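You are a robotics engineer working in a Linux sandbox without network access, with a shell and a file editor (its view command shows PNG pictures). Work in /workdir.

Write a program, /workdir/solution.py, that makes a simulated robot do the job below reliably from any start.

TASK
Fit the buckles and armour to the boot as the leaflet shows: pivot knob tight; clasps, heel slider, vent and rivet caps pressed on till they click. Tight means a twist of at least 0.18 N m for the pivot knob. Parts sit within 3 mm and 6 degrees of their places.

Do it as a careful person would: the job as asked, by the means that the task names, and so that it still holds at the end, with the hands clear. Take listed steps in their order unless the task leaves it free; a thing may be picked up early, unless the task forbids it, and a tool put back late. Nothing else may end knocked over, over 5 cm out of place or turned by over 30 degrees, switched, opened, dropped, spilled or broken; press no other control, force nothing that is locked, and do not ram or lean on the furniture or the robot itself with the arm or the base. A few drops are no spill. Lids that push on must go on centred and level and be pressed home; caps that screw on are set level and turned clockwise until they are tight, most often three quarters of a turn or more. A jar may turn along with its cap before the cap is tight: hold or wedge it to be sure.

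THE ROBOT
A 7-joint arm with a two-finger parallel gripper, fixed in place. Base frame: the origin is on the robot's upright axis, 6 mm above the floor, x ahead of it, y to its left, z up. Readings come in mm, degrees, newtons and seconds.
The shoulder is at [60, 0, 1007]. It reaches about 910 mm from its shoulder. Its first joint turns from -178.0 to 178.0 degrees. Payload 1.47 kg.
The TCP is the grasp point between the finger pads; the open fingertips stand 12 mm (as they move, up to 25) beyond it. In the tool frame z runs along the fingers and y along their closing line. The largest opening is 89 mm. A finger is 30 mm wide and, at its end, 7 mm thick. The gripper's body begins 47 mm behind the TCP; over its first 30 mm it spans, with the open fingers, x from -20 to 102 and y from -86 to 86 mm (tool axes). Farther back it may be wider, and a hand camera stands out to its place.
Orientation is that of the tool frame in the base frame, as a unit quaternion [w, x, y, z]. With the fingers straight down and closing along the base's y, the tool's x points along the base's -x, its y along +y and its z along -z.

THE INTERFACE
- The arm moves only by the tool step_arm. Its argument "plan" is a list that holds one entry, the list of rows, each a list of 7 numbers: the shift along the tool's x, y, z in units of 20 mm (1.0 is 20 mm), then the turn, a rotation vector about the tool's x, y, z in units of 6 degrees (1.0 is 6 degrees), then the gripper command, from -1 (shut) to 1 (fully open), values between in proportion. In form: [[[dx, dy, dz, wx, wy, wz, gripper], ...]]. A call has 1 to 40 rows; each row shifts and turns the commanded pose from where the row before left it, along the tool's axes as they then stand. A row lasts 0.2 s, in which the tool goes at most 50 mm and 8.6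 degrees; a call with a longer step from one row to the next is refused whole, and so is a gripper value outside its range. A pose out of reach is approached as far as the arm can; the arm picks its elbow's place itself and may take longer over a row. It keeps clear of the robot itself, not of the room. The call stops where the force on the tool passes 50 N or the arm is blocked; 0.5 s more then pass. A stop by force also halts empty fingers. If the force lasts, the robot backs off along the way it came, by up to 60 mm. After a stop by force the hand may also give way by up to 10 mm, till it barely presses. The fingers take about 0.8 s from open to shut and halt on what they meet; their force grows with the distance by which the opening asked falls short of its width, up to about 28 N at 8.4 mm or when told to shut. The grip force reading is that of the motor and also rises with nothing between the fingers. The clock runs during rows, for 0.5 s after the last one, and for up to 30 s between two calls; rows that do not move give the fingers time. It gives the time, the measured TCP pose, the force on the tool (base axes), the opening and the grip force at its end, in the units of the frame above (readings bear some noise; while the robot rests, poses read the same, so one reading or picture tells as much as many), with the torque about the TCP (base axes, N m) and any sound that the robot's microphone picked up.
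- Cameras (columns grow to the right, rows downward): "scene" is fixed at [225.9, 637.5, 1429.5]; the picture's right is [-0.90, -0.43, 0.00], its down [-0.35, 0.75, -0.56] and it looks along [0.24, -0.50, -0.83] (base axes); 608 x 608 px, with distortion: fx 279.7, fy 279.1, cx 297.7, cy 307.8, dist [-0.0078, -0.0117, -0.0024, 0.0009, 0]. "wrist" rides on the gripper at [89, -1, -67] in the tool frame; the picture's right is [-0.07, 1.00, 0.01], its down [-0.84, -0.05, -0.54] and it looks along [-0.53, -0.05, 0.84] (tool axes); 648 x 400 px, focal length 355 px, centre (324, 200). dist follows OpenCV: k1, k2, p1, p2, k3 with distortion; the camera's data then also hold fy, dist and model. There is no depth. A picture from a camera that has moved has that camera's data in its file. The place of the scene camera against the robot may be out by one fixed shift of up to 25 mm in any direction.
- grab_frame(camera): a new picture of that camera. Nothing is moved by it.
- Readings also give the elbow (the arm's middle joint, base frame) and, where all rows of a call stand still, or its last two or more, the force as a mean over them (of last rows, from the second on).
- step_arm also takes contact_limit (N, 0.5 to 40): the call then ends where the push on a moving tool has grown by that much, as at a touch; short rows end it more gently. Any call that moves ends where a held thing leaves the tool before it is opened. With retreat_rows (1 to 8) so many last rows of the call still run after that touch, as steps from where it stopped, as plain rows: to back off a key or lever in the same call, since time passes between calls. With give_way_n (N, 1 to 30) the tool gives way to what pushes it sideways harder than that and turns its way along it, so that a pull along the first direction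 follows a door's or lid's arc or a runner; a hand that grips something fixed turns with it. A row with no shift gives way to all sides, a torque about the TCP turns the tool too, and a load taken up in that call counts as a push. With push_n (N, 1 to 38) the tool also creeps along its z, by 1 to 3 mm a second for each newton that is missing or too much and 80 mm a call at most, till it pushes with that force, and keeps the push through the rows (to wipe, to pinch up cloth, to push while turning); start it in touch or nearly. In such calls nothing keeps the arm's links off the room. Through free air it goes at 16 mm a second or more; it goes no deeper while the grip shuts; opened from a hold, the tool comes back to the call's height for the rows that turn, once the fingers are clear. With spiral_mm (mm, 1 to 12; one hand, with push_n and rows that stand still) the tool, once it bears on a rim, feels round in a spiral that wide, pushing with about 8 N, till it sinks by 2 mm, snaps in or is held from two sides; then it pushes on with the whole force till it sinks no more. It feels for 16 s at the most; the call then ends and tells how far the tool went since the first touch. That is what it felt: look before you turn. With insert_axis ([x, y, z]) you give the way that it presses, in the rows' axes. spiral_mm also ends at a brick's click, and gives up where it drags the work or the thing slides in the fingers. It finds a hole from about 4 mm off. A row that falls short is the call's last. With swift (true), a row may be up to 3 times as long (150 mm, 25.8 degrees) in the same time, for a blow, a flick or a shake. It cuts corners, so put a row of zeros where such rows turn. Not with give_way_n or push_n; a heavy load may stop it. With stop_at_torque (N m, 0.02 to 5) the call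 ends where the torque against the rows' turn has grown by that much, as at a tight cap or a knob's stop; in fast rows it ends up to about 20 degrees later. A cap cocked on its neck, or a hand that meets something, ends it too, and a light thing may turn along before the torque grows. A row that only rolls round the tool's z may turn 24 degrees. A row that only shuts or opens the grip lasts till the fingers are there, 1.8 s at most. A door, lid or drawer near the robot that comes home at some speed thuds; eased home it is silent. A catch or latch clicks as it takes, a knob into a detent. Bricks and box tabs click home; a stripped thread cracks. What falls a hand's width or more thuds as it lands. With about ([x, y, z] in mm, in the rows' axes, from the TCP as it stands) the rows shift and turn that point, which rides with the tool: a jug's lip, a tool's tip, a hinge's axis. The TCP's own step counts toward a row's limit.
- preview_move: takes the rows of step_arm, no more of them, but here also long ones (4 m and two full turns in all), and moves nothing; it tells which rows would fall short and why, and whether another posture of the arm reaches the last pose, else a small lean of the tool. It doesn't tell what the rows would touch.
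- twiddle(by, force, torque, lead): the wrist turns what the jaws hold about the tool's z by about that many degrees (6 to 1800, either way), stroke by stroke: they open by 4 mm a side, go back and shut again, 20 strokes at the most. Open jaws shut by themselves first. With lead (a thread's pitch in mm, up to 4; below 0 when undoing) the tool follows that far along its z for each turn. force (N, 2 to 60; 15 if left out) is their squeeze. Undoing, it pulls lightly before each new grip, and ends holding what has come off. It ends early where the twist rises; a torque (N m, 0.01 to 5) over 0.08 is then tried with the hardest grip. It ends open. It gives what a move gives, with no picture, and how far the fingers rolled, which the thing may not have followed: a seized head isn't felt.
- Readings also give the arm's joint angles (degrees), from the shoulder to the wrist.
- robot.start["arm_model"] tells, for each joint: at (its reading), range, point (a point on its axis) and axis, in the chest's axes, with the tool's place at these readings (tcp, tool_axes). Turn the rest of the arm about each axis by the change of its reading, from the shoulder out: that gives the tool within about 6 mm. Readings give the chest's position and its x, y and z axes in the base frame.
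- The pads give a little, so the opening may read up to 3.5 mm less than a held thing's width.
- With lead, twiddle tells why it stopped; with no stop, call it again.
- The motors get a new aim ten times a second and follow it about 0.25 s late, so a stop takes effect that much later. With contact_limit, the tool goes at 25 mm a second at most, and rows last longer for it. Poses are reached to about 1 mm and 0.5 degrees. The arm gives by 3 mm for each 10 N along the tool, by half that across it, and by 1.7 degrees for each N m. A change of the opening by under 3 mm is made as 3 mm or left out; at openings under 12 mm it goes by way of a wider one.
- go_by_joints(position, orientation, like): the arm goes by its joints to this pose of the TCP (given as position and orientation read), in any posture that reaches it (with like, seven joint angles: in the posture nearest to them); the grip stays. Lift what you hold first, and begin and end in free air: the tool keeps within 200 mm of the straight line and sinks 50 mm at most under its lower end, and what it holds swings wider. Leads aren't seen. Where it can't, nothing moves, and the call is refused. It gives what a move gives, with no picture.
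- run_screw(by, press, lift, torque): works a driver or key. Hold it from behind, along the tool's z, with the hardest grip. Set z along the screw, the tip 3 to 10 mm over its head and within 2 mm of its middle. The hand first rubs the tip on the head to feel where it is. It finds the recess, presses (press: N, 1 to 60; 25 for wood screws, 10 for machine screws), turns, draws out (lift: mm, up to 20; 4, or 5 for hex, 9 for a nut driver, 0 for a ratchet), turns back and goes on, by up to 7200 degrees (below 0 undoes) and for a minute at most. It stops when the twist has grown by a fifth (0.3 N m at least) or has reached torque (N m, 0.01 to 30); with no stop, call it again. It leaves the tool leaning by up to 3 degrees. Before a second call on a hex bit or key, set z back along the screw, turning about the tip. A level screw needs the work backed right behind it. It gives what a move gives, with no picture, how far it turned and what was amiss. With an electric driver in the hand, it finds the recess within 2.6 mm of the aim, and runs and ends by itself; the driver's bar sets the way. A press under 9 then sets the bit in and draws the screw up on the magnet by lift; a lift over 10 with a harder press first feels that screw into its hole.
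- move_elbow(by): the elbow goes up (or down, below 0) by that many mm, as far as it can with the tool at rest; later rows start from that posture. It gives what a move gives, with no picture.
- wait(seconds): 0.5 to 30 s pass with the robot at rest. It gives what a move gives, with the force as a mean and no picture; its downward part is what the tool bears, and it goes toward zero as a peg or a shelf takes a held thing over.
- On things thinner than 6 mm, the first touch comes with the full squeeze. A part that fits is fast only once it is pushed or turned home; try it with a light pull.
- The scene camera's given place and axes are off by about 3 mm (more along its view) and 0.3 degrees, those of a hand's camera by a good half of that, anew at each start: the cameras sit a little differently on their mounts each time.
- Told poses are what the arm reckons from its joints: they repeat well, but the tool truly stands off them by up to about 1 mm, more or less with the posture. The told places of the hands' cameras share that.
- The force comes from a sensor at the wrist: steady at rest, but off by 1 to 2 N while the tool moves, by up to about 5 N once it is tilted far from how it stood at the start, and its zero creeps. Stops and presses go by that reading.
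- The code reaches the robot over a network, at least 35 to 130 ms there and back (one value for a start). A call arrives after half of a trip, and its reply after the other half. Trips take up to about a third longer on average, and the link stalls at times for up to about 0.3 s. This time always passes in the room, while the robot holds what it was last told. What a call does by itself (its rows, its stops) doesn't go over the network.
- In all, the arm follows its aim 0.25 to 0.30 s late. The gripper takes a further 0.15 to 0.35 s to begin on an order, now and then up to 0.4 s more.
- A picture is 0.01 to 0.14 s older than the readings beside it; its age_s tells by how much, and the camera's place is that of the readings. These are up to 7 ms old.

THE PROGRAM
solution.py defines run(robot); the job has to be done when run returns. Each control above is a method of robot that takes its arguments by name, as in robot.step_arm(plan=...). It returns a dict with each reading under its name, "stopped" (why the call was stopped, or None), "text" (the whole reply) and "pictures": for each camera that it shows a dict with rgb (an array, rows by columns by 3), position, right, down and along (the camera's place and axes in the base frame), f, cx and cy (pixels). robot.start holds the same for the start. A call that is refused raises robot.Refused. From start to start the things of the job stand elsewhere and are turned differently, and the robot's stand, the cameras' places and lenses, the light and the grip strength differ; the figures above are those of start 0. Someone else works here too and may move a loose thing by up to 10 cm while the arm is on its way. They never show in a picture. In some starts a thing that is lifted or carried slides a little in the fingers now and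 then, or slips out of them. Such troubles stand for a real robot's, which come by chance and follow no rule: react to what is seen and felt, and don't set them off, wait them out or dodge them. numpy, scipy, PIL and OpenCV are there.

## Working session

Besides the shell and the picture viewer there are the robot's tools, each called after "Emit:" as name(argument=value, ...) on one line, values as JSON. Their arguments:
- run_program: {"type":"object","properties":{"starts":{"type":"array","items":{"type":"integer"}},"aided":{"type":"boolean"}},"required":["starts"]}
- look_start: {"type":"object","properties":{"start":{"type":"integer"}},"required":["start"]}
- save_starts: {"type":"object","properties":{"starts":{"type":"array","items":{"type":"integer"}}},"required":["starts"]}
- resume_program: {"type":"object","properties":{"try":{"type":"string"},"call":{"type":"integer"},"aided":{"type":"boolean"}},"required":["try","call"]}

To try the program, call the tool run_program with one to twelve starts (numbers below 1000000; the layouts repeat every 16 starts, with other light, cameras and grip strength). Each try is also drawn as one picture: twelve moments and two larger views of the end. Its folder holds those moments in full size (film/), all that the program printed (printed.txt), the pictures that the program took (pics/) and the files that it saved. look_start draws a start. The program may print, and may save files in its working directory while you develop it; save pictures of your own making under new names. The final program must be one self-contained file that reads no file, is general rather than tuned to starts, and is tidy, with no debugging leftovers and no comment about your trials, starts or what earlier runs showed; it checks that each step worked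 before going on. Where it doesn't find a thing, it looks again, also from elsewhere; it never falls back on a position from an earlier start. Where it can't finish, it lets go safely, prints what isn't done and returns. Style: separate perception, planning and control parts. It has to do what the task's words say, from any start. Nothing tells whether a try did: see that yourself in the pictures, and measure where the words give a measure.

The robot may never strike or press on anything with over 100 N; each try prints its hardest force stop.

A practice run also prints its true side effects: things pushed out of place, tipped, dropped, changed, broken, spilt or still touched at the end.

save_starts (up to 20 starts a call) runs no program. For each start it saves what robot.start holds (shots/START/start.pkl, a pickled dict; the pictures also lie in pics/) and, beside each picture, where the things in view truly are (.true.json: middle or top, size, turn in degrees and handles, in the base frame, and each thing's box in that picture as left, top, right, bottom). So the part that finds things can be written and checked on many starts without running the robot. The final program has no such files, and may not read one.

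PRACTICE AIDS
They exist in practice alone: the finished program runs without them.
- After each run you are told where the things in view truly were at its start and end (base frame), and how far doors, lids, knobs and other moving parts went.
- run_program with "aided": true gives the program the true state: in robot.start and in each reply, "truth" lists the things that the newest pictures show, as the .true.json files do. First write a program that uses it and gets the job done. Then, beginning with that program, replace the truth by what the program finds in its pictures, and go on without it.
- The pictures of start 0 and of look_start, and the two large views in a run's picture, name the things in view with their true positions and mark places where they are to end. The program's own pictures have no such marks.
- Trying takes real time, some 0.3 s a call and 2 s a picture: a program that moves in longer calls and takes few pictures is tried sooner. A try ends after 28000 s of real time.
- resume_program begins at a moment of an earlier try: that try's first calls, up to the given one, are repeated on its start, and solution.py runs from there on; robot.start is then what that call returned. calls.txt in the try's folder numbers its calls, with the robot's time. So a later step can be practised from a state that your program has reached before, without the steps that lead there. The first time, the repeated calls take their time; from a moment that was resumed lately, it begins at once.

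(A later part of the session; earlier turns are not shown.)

View /workdir/v/sc0.png

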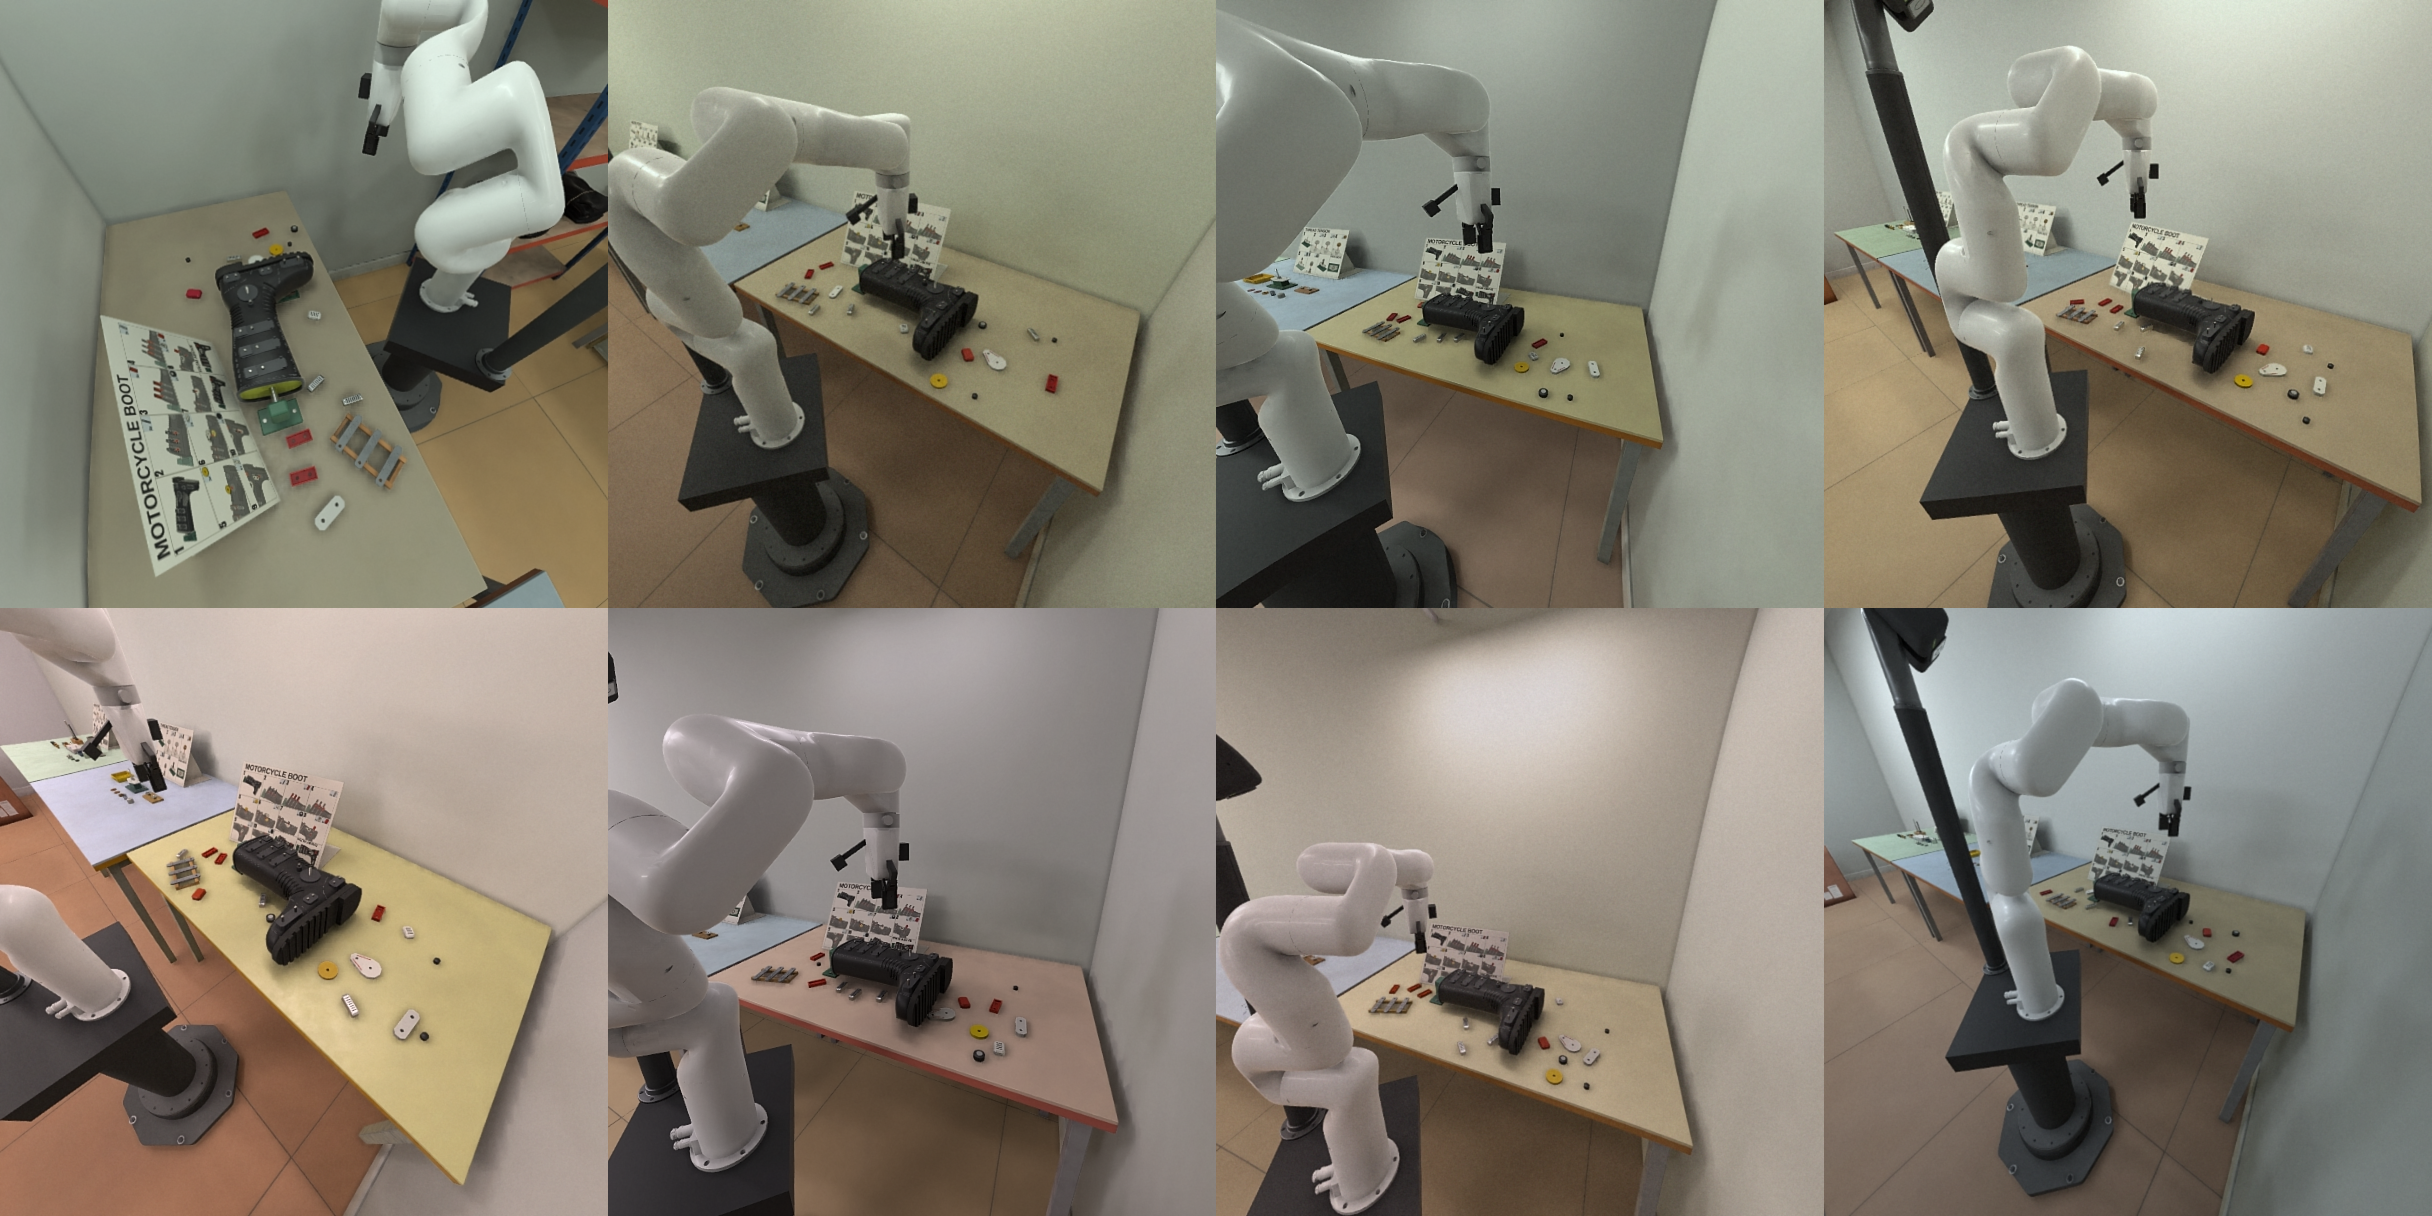

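View /workdir/v/a.png

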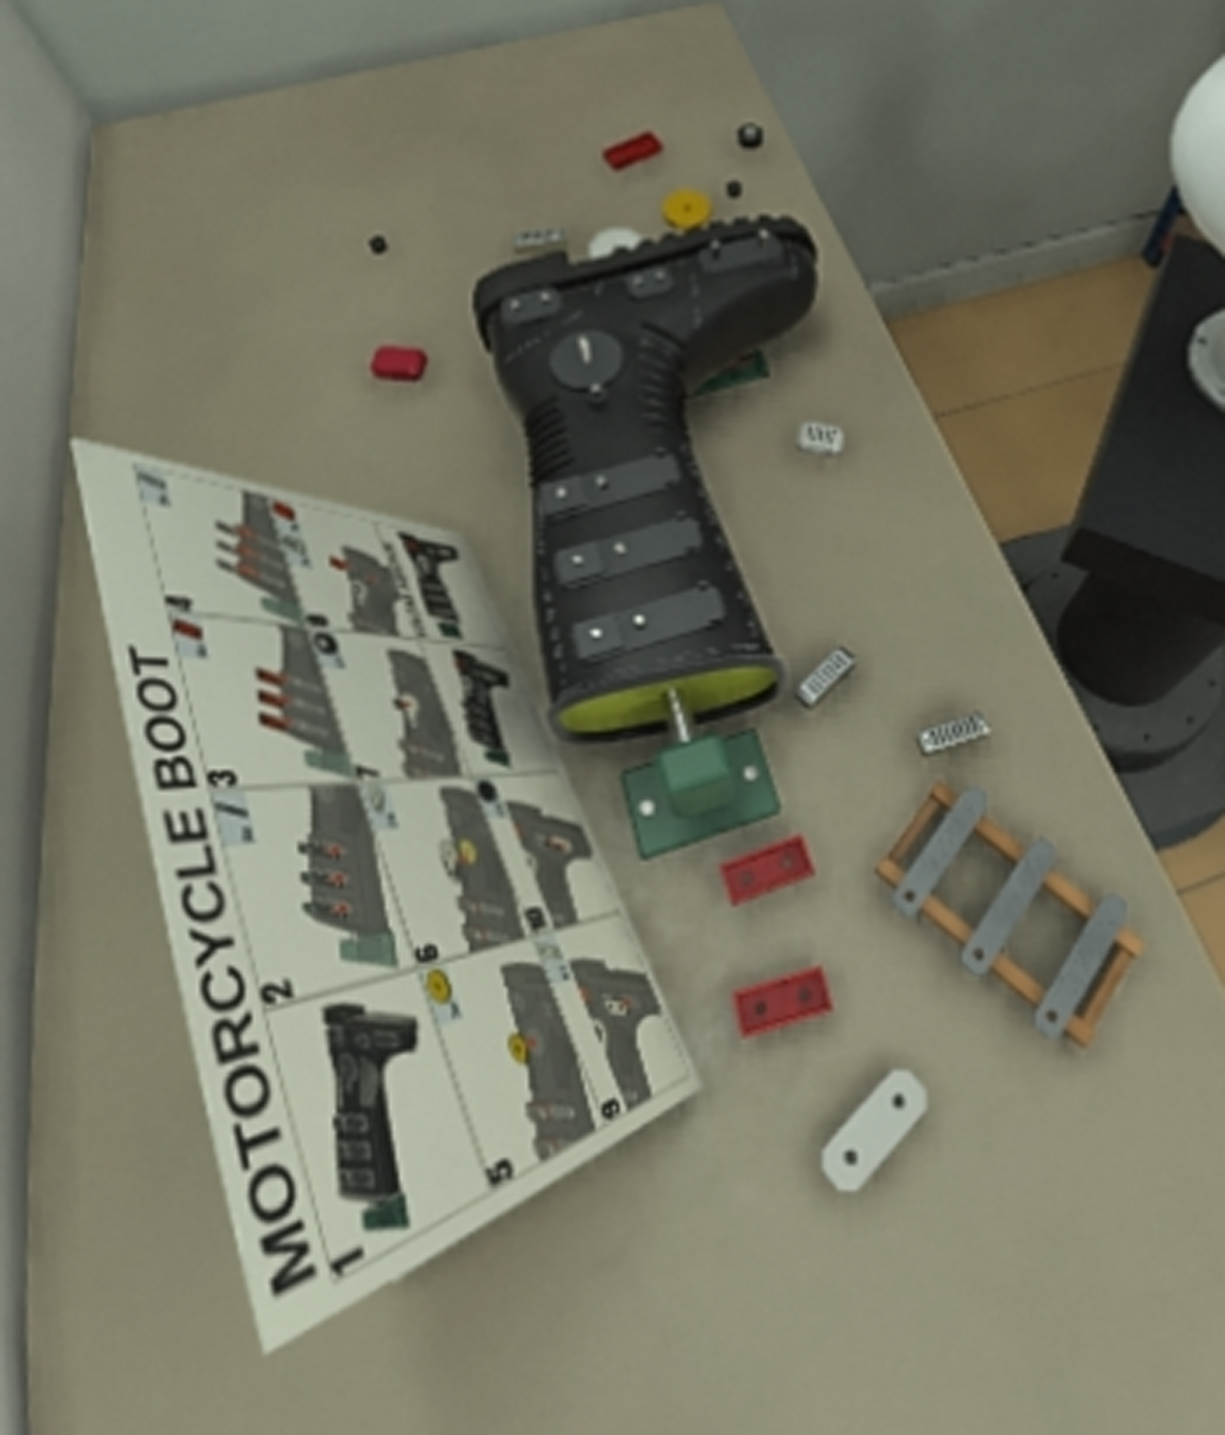

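```bash
cd /workdir; python3 -c "
import cv2, numpy as np, json
im=cv2.imread('v/sc1.png'); cv2.imwrite('v/a.png',cv2.resize(im,None,fx=.75,fy=.75,interpolation=cv2.INTER_AREA))
for i in range(16):
    t=json.load(open(f'shots/{i}/pics/000_scene.true.json'))['things']
    P=np.array([x['centre'] for x in t]); r=np.hypot(P[:,0]-60,P[:,1]); a=np.degrees(np.arctan2(P[:,1],P[:,0]-60))
    print(i,'r',r.min().round(),r.max().round(),'a',a.min().round(),a.max().round(),'z',min(x['foot_top_z'][0] for x in t),'tilt',set(x['tilt'] for x in t),[x['size'][1] for x in t if x['name']=='ratchet strap'][0], set(k for x in t for k in x))
"
```

```text
0 r 391.0 751.0 a -9.0 88.0 z 734.0 tilt {0} 94.0 {'box', 'foot_top_z', 'size', 'yaw', 'centre', 'tilt', 'name'}
1 r 413.0 758.0 a -5.0 88.0 z 747.0 tilt {0} 93.0 {'box', 'foot_top_z', 'size', 'yaw', 'centre', 'tilt', 'name'}
2 r 457.0 735.0 a -11.0 79.0 z 735.0 tilt {0} 92.0 {'box', 'foot_top_z', 'size', 'yaw', 'centre', 'tilt', 'name'}
3 r 363.0 800.0 a -5.0 88.0 z 748.0 tilt {0} 95.0 {'box', 'foot_top_z', 'size', 'yaw', 'centre', 'tilt', 'name'}
4 r 360.0 770.0 a -51.0 45.0 z 747.0 tilt {0} 96.0 {'box', 'foot_top_z', 'size', 'yaw', 'centre', 'tilt', 'name'}
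5 r 471.0 849.0 a -0.0 90.0 z 750.0 tilt {0} 100.0 {'box', 'foot_top_z', 'size', 'yaw', 'centre', 'tilt', 'name'}
6 r 361.0 771.0 a 2.0 93.0 z 744.0 tilt {0} 97.0 {'box', 'foot_top_z', 'size', 'yaw', 'centre', 'tilt', 'name'}
7 r 433.0 717.0 a 5.0 96.0 z 748.0 tilt {0} 101.0 {'box', 'foot_top_z', 'size', 'yaw', 'centre', 'tilt', 'name'}
8 r 359.0 706.0 a -14.0 92.0 z 736.0 tilt {0} 104.0 {'box', 'foot_top_z', 'size', 'yaw', 'centre', 'tilt', 'name'}
9 r 334.0 776.0 a -58.0 34.0 z 734.0 tilt {0} 93.0 {'box', 'foot_top_z', 'size', 'yaw', 'centre', 'tilt', 'name'}
10 r 458.0 813.0 a -94.0 -6.0 z 747.0 tilt {0} 97.0 {'box', 'foot_top_z', 'size', 'yaw', 'centre', 'tilt', 'name'}
11 r 395.0 696.0 a -10.0 85.0 z 745.0 tilt {0} 105.0 {'box', 'foot_top_z', 'size', 'yaw', 'centre', 'tilt', 'name'}
12 r 394.0 703.0 a 5.0 91.0 z 737.0 tilt {0} 100.0 {'box', 'foot_top_z', 'size', 'yaw', 'centre', 'tilt', 'name'}
13 r 384.0 772.0 a -3.0 87.0 z 738.0 tilt {0} 97.0 {'box', 'foot_top_z', 'size', 'yaw', 'centre', 'tilt', 'name'}
14 r 400.0 797.0 a 6.0 94.0 z 748.0 tilt {0} 94.0 {'box', 'foot_top_z', 'size', 'yaw', 'centre', 'tilt', 'name'}
15 r 439.0 647.0 a -11.0 83.0 z 736.0 tilt {0} 91.0 {'box', 'foot_top_z', 'size', 'yaw', 'centre', 'tilt', 'name'}
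```

View /workdir/v/a.png

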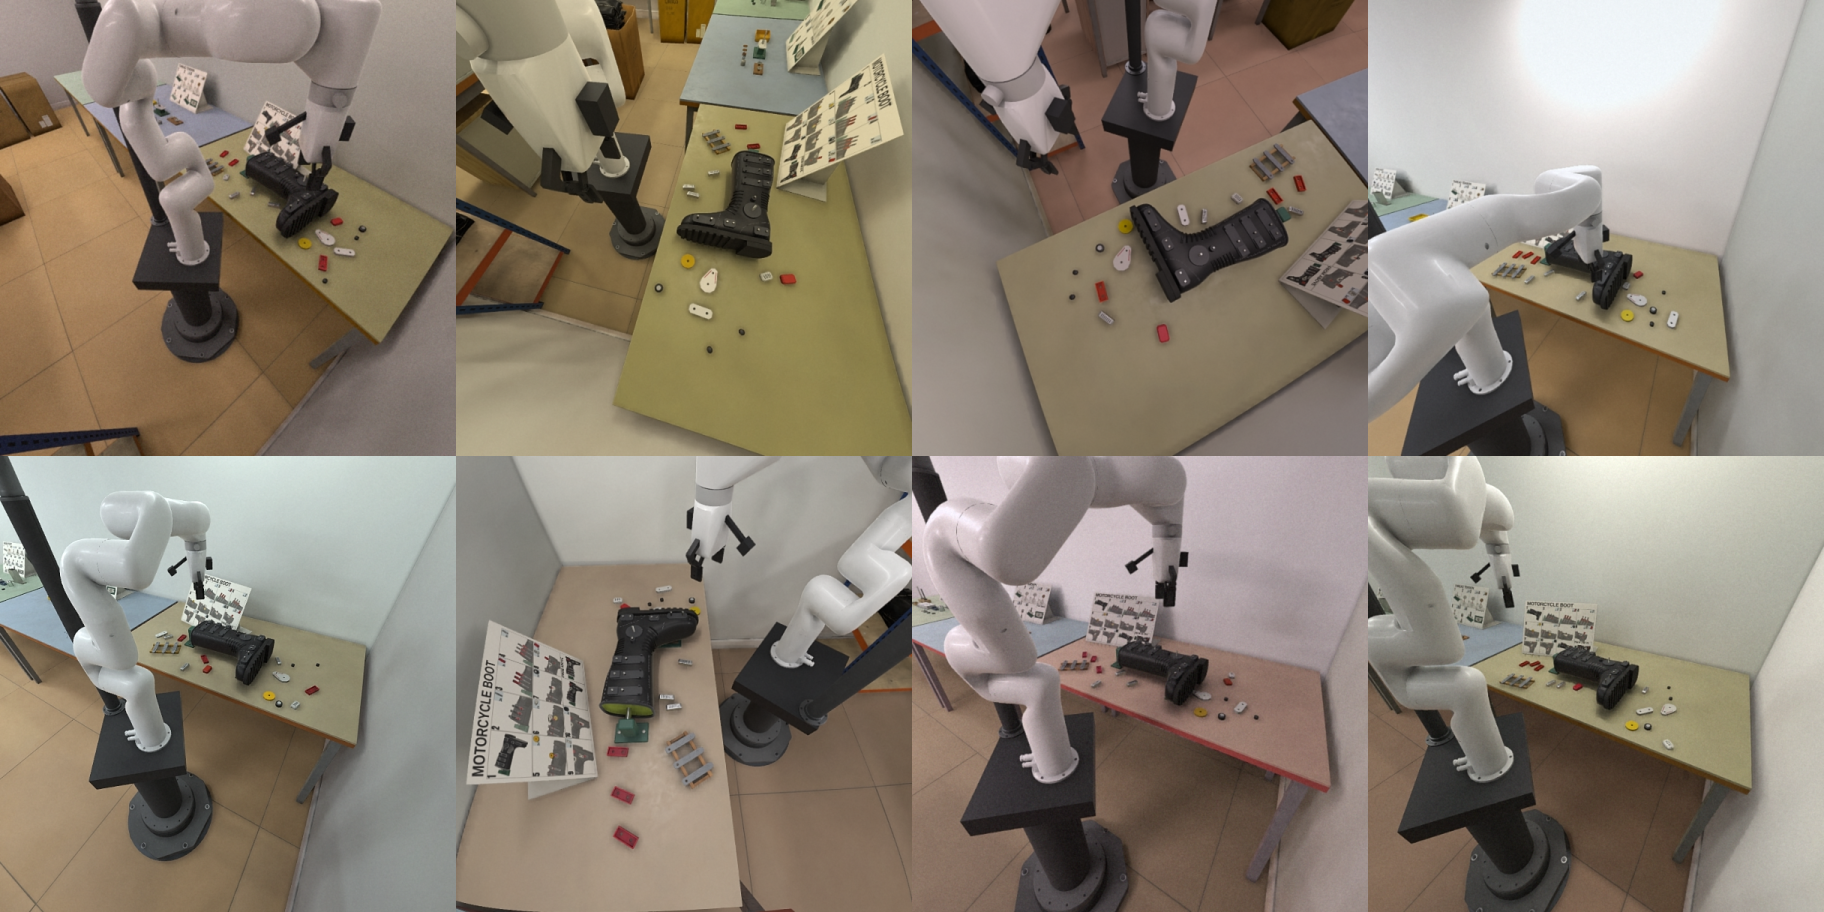

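```bash
cd /workdir; cat > lib0.py <<'E'
import numpy as np, cv2, pickle
from scipy.spatial.transform import Rotation as Rot
def down(yaw):
    c,s=np.cos(np.radians(yaw)),np.sin(np.radians(yaw))
    return np.array([[-c,-s,0],[-s,c,0],[0,0,-1.]]).T
class Arm:
    def __init__(s,robot):
        s.r=robot; s.g=1.0; s.upd(robot.start)
        w=robot.start['pictures'].get('wrist') or robot.grab_frame(camera='wrist')['pictures']['wrist']
        s.cR=s.R.T@np.array([w['right'],w['down'],w['along']]).T; s.cp=s.R.T@(w['position']-s.p)
    def upd(s,x):
        s.last=x; s.p=np.array(x['position'],float); q=x['orientation']; s.R=Rot.from_quat([*q[1:],q[0]]).as_matrix(); return x
    def rows(s,p,R,step=45.,ang=8.):
        rv=Rot.from_matrix(s.R.T@R).as_rotvec(degrees=True); d=np.array(p)-s.p
        n=int(max(1,np.ceil(np.linalg.norm(d)/step),np.ceil(np.linalg.norm(rv)/ang)))
        rows=[];Rk=s.R
        for i in range(n):
            rows.append([*(Rk.T@d/n/20),*(rv/n/6),s.g]); Rk=Rk@Rot.from_rotvec(rv/n,degrees=True).as_matrix()
        return [[float(v) for v in r] for r in rows]
    def go(s,p,R=None,step=45.,**k):
        R=s.R if R is None else R
        rows=s.rows(p,R,step)
        for i in range(0,len(rows),40):
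            x=s.upd(s.r.step_arm(plan=[rows[i:i+40]],**k))
            if x['stopped']: print('stopped',x['stopped']); break
        return x
    def pic(s): return s.r.grab_frame(camera='wrist')['pictures']['wrist']
    def look(s,t,R,d):
        a=R@s.cR[:,2]; x=s.go(np.array(t)-a*d-R@s.cp,R); return x
E
python3 -c "
import pickle,numpy as np
c=pickle.load(open('shots/0/start.pkl','rb'))['pictures']['scene']
def P(u,v,z):
    d=c['along']+c['right']*(u-c['cx'])/c['f']+c['down']*(v-c['cy'])/c['f']; return (c['position']+d*(z-c['position'][2])/d[2]).round()
print(P(279,500,734),P(212,342,734),P(155,575,1000),P(100,315,1000),P(155,575,960),P(100,315,960))
print(P(247,291,850),P(262,367,850),P(298,258,850),P(230,276,850))
"
cp lib0.py solution.py; cat >> solution.py <<'E'
def run(robot):
    a=Arm(robot)
    x=a.go([350,250,1100],down(40))
    print(x['text']); print(x.keys(), x['pictures'].keys())
    y=robot.grab_frame(camera='wrist'); print(y['text'], y.keys())
    for t in y['truth'] if isinstance(y['truth'],list) else [y['truth']]: print(t)
    R=down(50)@Rot.from_euler('y',-25,degrees=True).as_matrix()
    for t,d in (([510,630,880],330),([450,680,920],200),([570,570,920],200),([430,660,820],220),([550,550,820],220)):
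        x=a.look(t,R,d); print(x['position'],x['joint angles'],x['clock']); a.pic()
    a.go([400,350,1050],down(50))
    for t,d in (([510,300,850],330),([430,410,850],180),([550,250,850],180),([500,150,850],180)):
        x=a.look(t,down(50),d); print(x['position'],x['joint angles'],x['clock']); a.pic()
E
```

```text
[257. 662. 734.] [590. 420. 734.] [ 339.  774. 1000.] [ 667.  545. 1000.] [350. 787. 960.] [708. 536. 960.]
[533. 295. 850.] [395. 461. 850.] [463. 133. 850.] [601. 271. 850.]
```

```bash
cd /workdir; cp lib0.py solution.py; cat >> solution.py <<'E'
def run(robot):
    a=Arm(robot)
    x=a.go([350,250,1100],down(40))
    print(x['text']); print(x.keys(), x['pictures'].keys())
    y=robot.grab_frame(camera='wrist'); print(y['text'], y.keys())
    print(y['truth'])
    R=down(55)@Rot.from_euler('y',-25,degrees=True).as_matrix()
    c=np.array([463,600,867.]); u=np.array([.82,-.57,0]); w=np.array([.57*.47,.82*.47,.88])
    for t,d in ((c+w*30,330),(c-u*100+w*70,200),(c+u*100+w*70,200),(c+u*100-w*20,200),(c-u*100-w*20,200)):
        x=a.look(t,R,d); print(x['position'],x['joint angles'],x['clock']); a.pic()
    a.go([400,350,1050],down(55))
    for t,d in (([490,300,850],330),([430,410,850],180),([550,270,850],180),([500,180,850],180)):
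        x=a.look(t,down(55),d); print(x['position'],x['joint angles'],x['clock']); a.pic()
E
```

```text
(no output)
```

Emit:
run_program(starts=[0], aided=true)

```text
start 0: the program ran to its end; ended at 21 s after 21 calls; force stops 0; side effects: none; picture: runs/002_start0/film.png
truly, at the start (base frame, mm): ratchet strap middle [82.0, 511.0, 748.0], turned -14.0 degrees; buckle frame middle [691.0, -10.0, 740.0], turned -32.0 degrees; ratchet strap middle [132.0, 499.0, 748.0], turned -14.0 degrees; buckle frame middle [238.0, 607.0, 740.0], turned -50.0 degrees; ratchet strap middle [181.0, 486.0, 748.0], turned -14.0 degrees; buckle frame middle [278.0, 544.0, 740.0], turned -45.0 degrees; ankle pad middle [602.0, 40.0, 738.0], turned -40.0 degrees; ankle guard middle [628.0, 128.0, 739.0], turned -54.0 degrees; toe slider middle [165.0, 642.0, 740.0], turned -23.0 degrees; buckle clasp middle [199.0, 412.0, 742.0], turned -47.0 degrees; buckle clasp middle [294.0, 412.0, 742.0], turned -20.0 degrees; buckle clasp middle [707.0, 139.0, 742.0], turned -55.0 degrees; pivot knob middle [591.0, -80.0, 741.0], turned -60.0 degrees; heel slider middle [742.0, 314.0, 741.0], turned -71.0 degrees; air vent middle [378.0, 228.0, 740.0], turned -76.0 degrees; rivet cap middle [572.0, -5.0, 740.0], turned -45.0 degrees
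truly, at the end (base frame, mm): ratchet strap middle [82.0, 511.0, 748.0], turned -14.0 degrees; buckle frame middle [691.0, -10.0, 740.0], turned -32.0 degrees; ratchet strap middle [132.0, 499.0, 748.0], turned -14.0 degrees; buckle frame middle [238.0, 607.0, 740.0], turned -50.0 degrees; ratchet strap middle [181.0, 486.0, 748.0], turned -14.0 degrees; buckle frame middle [278.0, 544.0, 740.0], turned -45.0 degrees; ankle pad middle [602.0, 40.0, 738.0], turned -40.0 degrees; ankle guard middle [628.0, 128.0, 739.0], turned -54.0 degrees; toe slider middle [165.0, 642.0, 740.0], turned -23.0 degrees; buckle clasp middle [199.0, 412.0, 742.0], turned -47.0 degrees; buckle clasp middle [294.0, 412.0, 742.0], turned -20.0 degrees; buckle clasp middle [707.0, 139.0, 742.0], turned -55.0 degrees; heel slider middle [742.0, 314.0, 741.0], turned -71.0 degrees; air vent middle [378.0, 228.0, 740.0], turned -76.0 degrees; rivet cap middle [846.0, 207.0, 740.0], turned -81.0 degrees
0]}, {'name': 'buckle frame', 'centre': [238.0, 607.0, 740.0], 'size': [24.0, 56.0, 11.0], 'yaw': -50.0, 'tilt': 0, 'foot_top_z': [734.0, 745.0]}, {'name': 'ratchet strap', 'centre': [181.0, 486.0, 748.0], 'size': [17.0, 94.0, 5.0], 'yaw': -14.0, 'tilt': 0, 'foot_top_z': [745.0, 752.0]}, {'name': 'buckle frame', 'centre': [278.0, 544.0, 740.0], 'size': [24.0, 56.0, 11.0], 'yaw': -45.0, 'tilt': 0, 'foot_top_z': [734.0, 745.0]}, {'name': 'ankle pad', 'centre': [602.0, 40.0, 738.0], 'size': [47.0, 47.0, 8.0], 'yaw': -40.0, 'tilt': 0, 'foot_top_z': [734.0, 742.0]}, {'name': 'ankle guard', 'centre': [628.0, 128.0, 739.0], 'size': [81.0, 50.0, 9.0], 'yaw': -54.0, 'tilt': 0, 'foot_top_z': [734.0, 743.0]}, {'name': 'toe slider', 'centre': [165.0, 642.0, 740.0], 'size': [26.0, 70.0, 11.0], 'yaw': -23.0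, 'tilt': 0, 'foot_top_z': [734.0, 745.0]}, {'name': 'buckle clasp', 'centre': [199.0, 412.0, 742.0], 'size': [16.0, 48.0, 16.0], 'yaw': -47.0, 'tilt': 0, 'foot_top_z': [734.0, 750.0]}, {'name': 'buckle clasp', 'centre': [294.0, 412.0, 742.0], 'size': [16.0, 48.0, 16.0], 'yaw': -20.0, 'tilt': 0, 'foot_top_z': [734.0, 750.0]}, {'name': 'buckle clasp', 'centre': [707.0, 139.0, 742.0], 'size': [16.0, 48.0, 16.0], 'yaw': -55.0, 'tilt': 0, 'foot_top_z': [734.0, 750.0]}, {'name': 'pivot knob', 'centre': [591.0, -80.0, 741.0], 'size': [26.0, 26.0, 14.0], 'yaw': -60.0, 'tilt': 0, 'foot_top_z': [734.0, 748.0]}, {'name': 'heel slider', 'centre': [742.0, 314.0, 741.0], 'size': [29.0, 45.0, 13.0], 'yaw': -71.0, 'tilt': 0, 'foot_top_z': [734.0, 748.0]}, {'name': 'air vent', 'centre': [378.0, 228.0, 740.0], 'size': [25.0, 37.0, 12.0], 'yaw': -76.0, 'tilt': 0, 'foot_top_z': [734.0, 746.0]}, {'name': 'rivet cap', 'centre': [572.0, -5.0, 740.0], 'size': [15.0, 15.0, 11.0], 'yaw': -45.0, 'tilt': 0, 'foot_top_z': [734.0, 745.0]}]
[360.8, 484.3, 1047.9] [-64.9, -91.3, 52.2, 106.4, 98.7, 108.8, 139.6] 5.1
[358.9, 643.3, 1013.8] [-75.3, -89.2, 57.8, 74.7, 108.3, 97.7, 160.6] 7.4
[521.9, 528.7, 1013.1] [-91.0, -86.0, 61.9, 77.4, 109.9, 99.4, 141.8] 9.2
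[498.4, 491.6, 933.0] [-80.2, -96.0, 66.3, 97.5, 112.4, 97.0, 134.4] 10.6
[334.4, 609.7, 933.5] [-62.3, -96.5, 65.9, 93.4, 106.8, 92.2, 154.9] 12.6
[427.5, 238.6, 1061.2] [-83.6, -76.6, 53.5, 102.9, 65.1, 121.1, 107.0] 16.0
[418.7, 410.6, 932.6] [-77.0, -87.9, 66.4, 95.7, 84.9, 113.4, 130.8] 17.9
[538.4, 269.2, 935.1] [-95.7, -85.0, 68.6, 95.3, 82.9, 110.5, 111.7] 19.7
[488.6, 179.6, 934.1] [-90.2, -87.9, 65.3, 114.5, 77.4, 111.3, 97.5] 21.0
```

```bash
cd /workdir; ls runs/002_start0 runs/002_start0/pics; cut -c1-300 runs/002_start0/printed.txt | head -40; head -c 1500 runs/002_start0/calls.txt
```

```text
runs/002_start0:
calls.txt
film
film.png
pics
printed.txt
solution.py

runs/002_start0/pics:
000_scene.json
000_scene.png
000_wrist.json
000_wrist.png
002_wrist.json
002_wrist.png
005_wrist.json
005_wrist.png
007_wrist.json
007_wrist.png
009_wrist.json
009_wrist.png
012_wrist.json
012_wrist.png
014_wrist.json
014_wrist.png
018_wrist.json
018_wrist.png
020_wrist.json
020_wrist.png
022_wrist.json
022_wrist.png
025_wrist.json
025_wrist.png
clock: 3.0
position: [350.6, 248.5, 1099.6]
orientation: [0.001, -0.341, 0.94, -0.001]
force: [0.0, -0.2, -0.1]
ft_torque: [0.03, -0.02, 0.0]
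gripper_width: 88.8
finger_force: 0.0
joint angles: [-75.6, -78.7, 43.6, 106.3, 60.2, 128.7, 122.7]
elbow: [26.0, 280.1, 1102.1]
joints allow a turn about the tool's z of: [60.0, -40.0]
chest position: [-0.0, 0.2, 1006.9]
chest axes: [[1.0, 0.0, 0.0], [0.0, 1.0, 0.0], [0.0, 0.0, 1.0]]
dict_keys(['stopped', 'text', 'clock', 'position', 'orientation', 'force', 'ft_torque', 'gripper_width', 'finger_force', 'joint angles', 'elbow', "joints allow a turn about the tool's z of", 'chest position', 'chest axes', 'truth', 'pictures']) dict_keys([])
taken dict_keys(['stopped', 'text', 'taken', 'truth', 'pictures'])
[{'name': 'ratchet strap', 'centre': [82.0, 511.0, 748.0], 'size': [17.0, 94.0, 5.0], 'yaw': -14.0, 'tilt': 0, 'foot_top_z': [745.0, 752.0]}, {'name': 'buckle frame', 'centre': [691.0, -10.0, 740.0], 'size': [24.0, 56.0, 11.0], 'yaw': -32.0, 'tilt': 0, 'foot_top_z': [734.0, 745.0]}, {'name': 'ratche
[360.8, 484.3, 1047.9] [-64.9, -91.3, 52.2, 106.4, 98.7, 108.8, 139.6] 5.1
[358.9, 643.3, 1013.8] [-75.3, -89.2, 57.8, 74.7, 108.3, 97.7, 160.6] 7.4
[521.9, 528.7, 1013.1] [-91.0, -86.0, 61.9, 77.4, 109.9, 99.4, 141.8] 9.2
[498.4, 491.6, 933.0] [-80.2, -96.0, 66.3, 97.5, 112.4, 97.0, 134.4] 10.6
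[334.4, 609.7, 933.5] [-62.3, -96.5, 65.9, 93.4, 106.8, 92.2, 154.9] 12.6
[427.5, 238.6, 1061.2] [-83.6, -76.6, 53.5, 102.9, 65.1, 121.1, 107.0] 16.0
[418.7, 410.6, 932.6] [-77.0, -87.9, 66.4, 95.7, 84.9, 113.4, 130.8] 17.9
[538.4, 269.2, 935.1] [-95.7, -85.0, 68.6, 95.3, 82.9, 110.5, 111.7] 19.7
[488.6, 179.6, 934.1] [-90.2, -87.9, 65.3, 114.5, 77.4, 111.3, 97.5] 21.0
1 3.0 s step_arm
2 3.1 s grab_frame
3 5.1 s step_arm
4 5.2 s grab_frame
5 7.4 s step_arm
6 7.6 s grab_frame
7 9.2 s step_arm
8 9.3 s grab_frame
9 10.6 s step_arm
10 10.7 s grab_frame
11 12.6 s step_arm
12 12.7 s grab_frame
13 14.7 s step_arm
14 16.0 s step_arm
15 16.1 s grab_frame
16 17.9 s step_arm
17 18.0 s grab_frame
18 19.7 s step_arm
19 19.8 s grab_frame
20 21.0 s step_arm
21 21.1 s grab_frame
```

View /workdir/runs/002_start0/film.png

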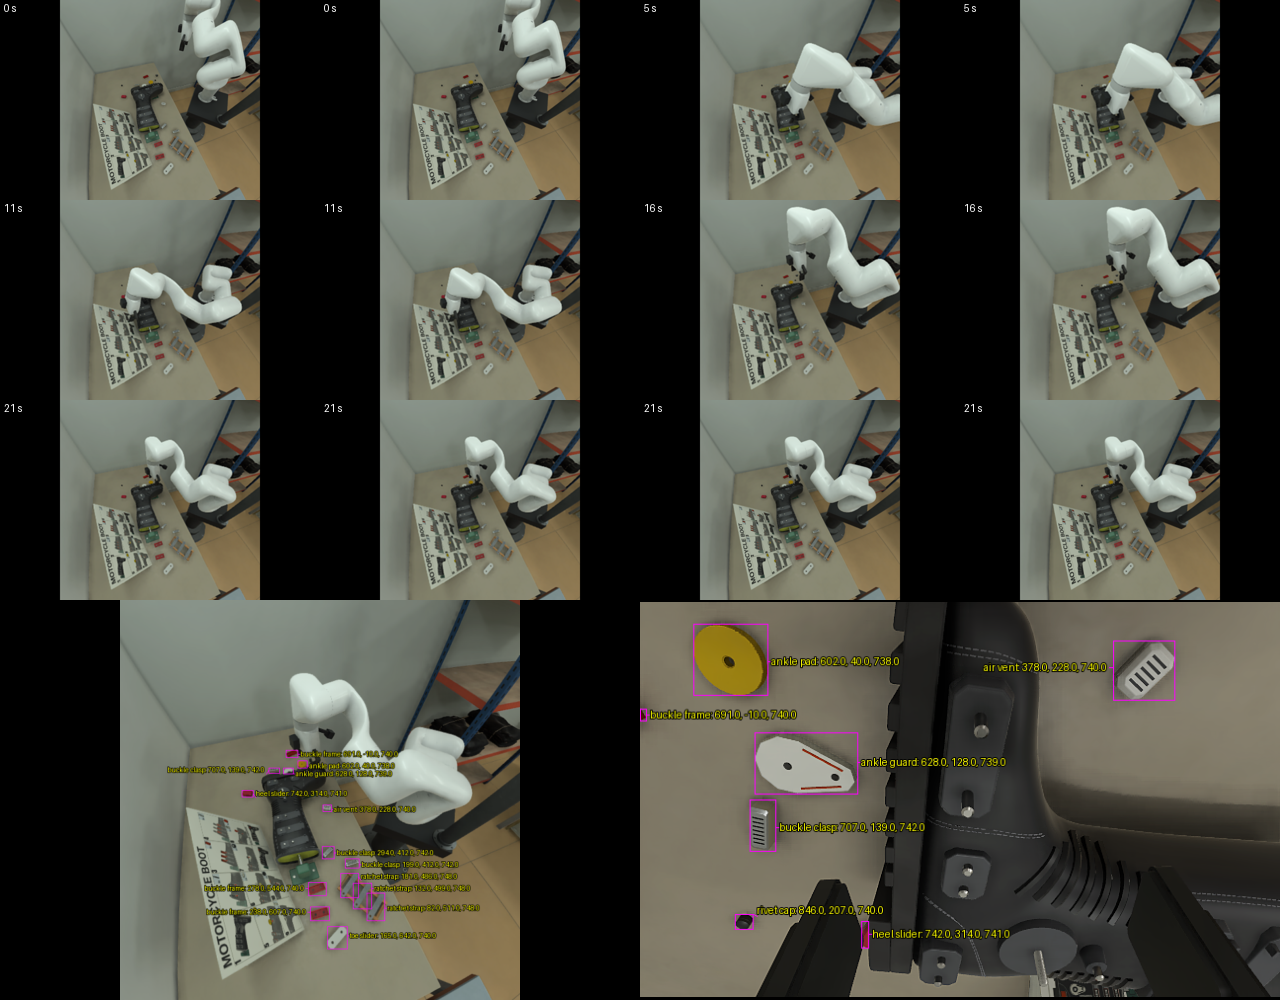

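```bash
cd /workdir; python3 -c "
import cv2, numpy as np
L=lambda n: cv2.imread(f'runs/002_start0/pics/{n:03d}_wrist.png')[::-1,::-1]
im=np.vstack([np.hstack([L(7),L(9)]),np.hstack([L(14),L(12)])]); cv2.imwrite('v/a.png',cv2.resize(im,None,fx=1.5,fy=1.5,interpolation=cv2.INTER_CUBIC))
im=np.vstack([np.hstack([L(5),L(18)]),np.hstack([L(20),L(22)])]); cv2.imwrite('v/b.png',cv2.resize(im,None,fx=1.5,fy=1.5,interpolation=cv2.INTER_CUBIC))
"
```

```text
(no output)
```

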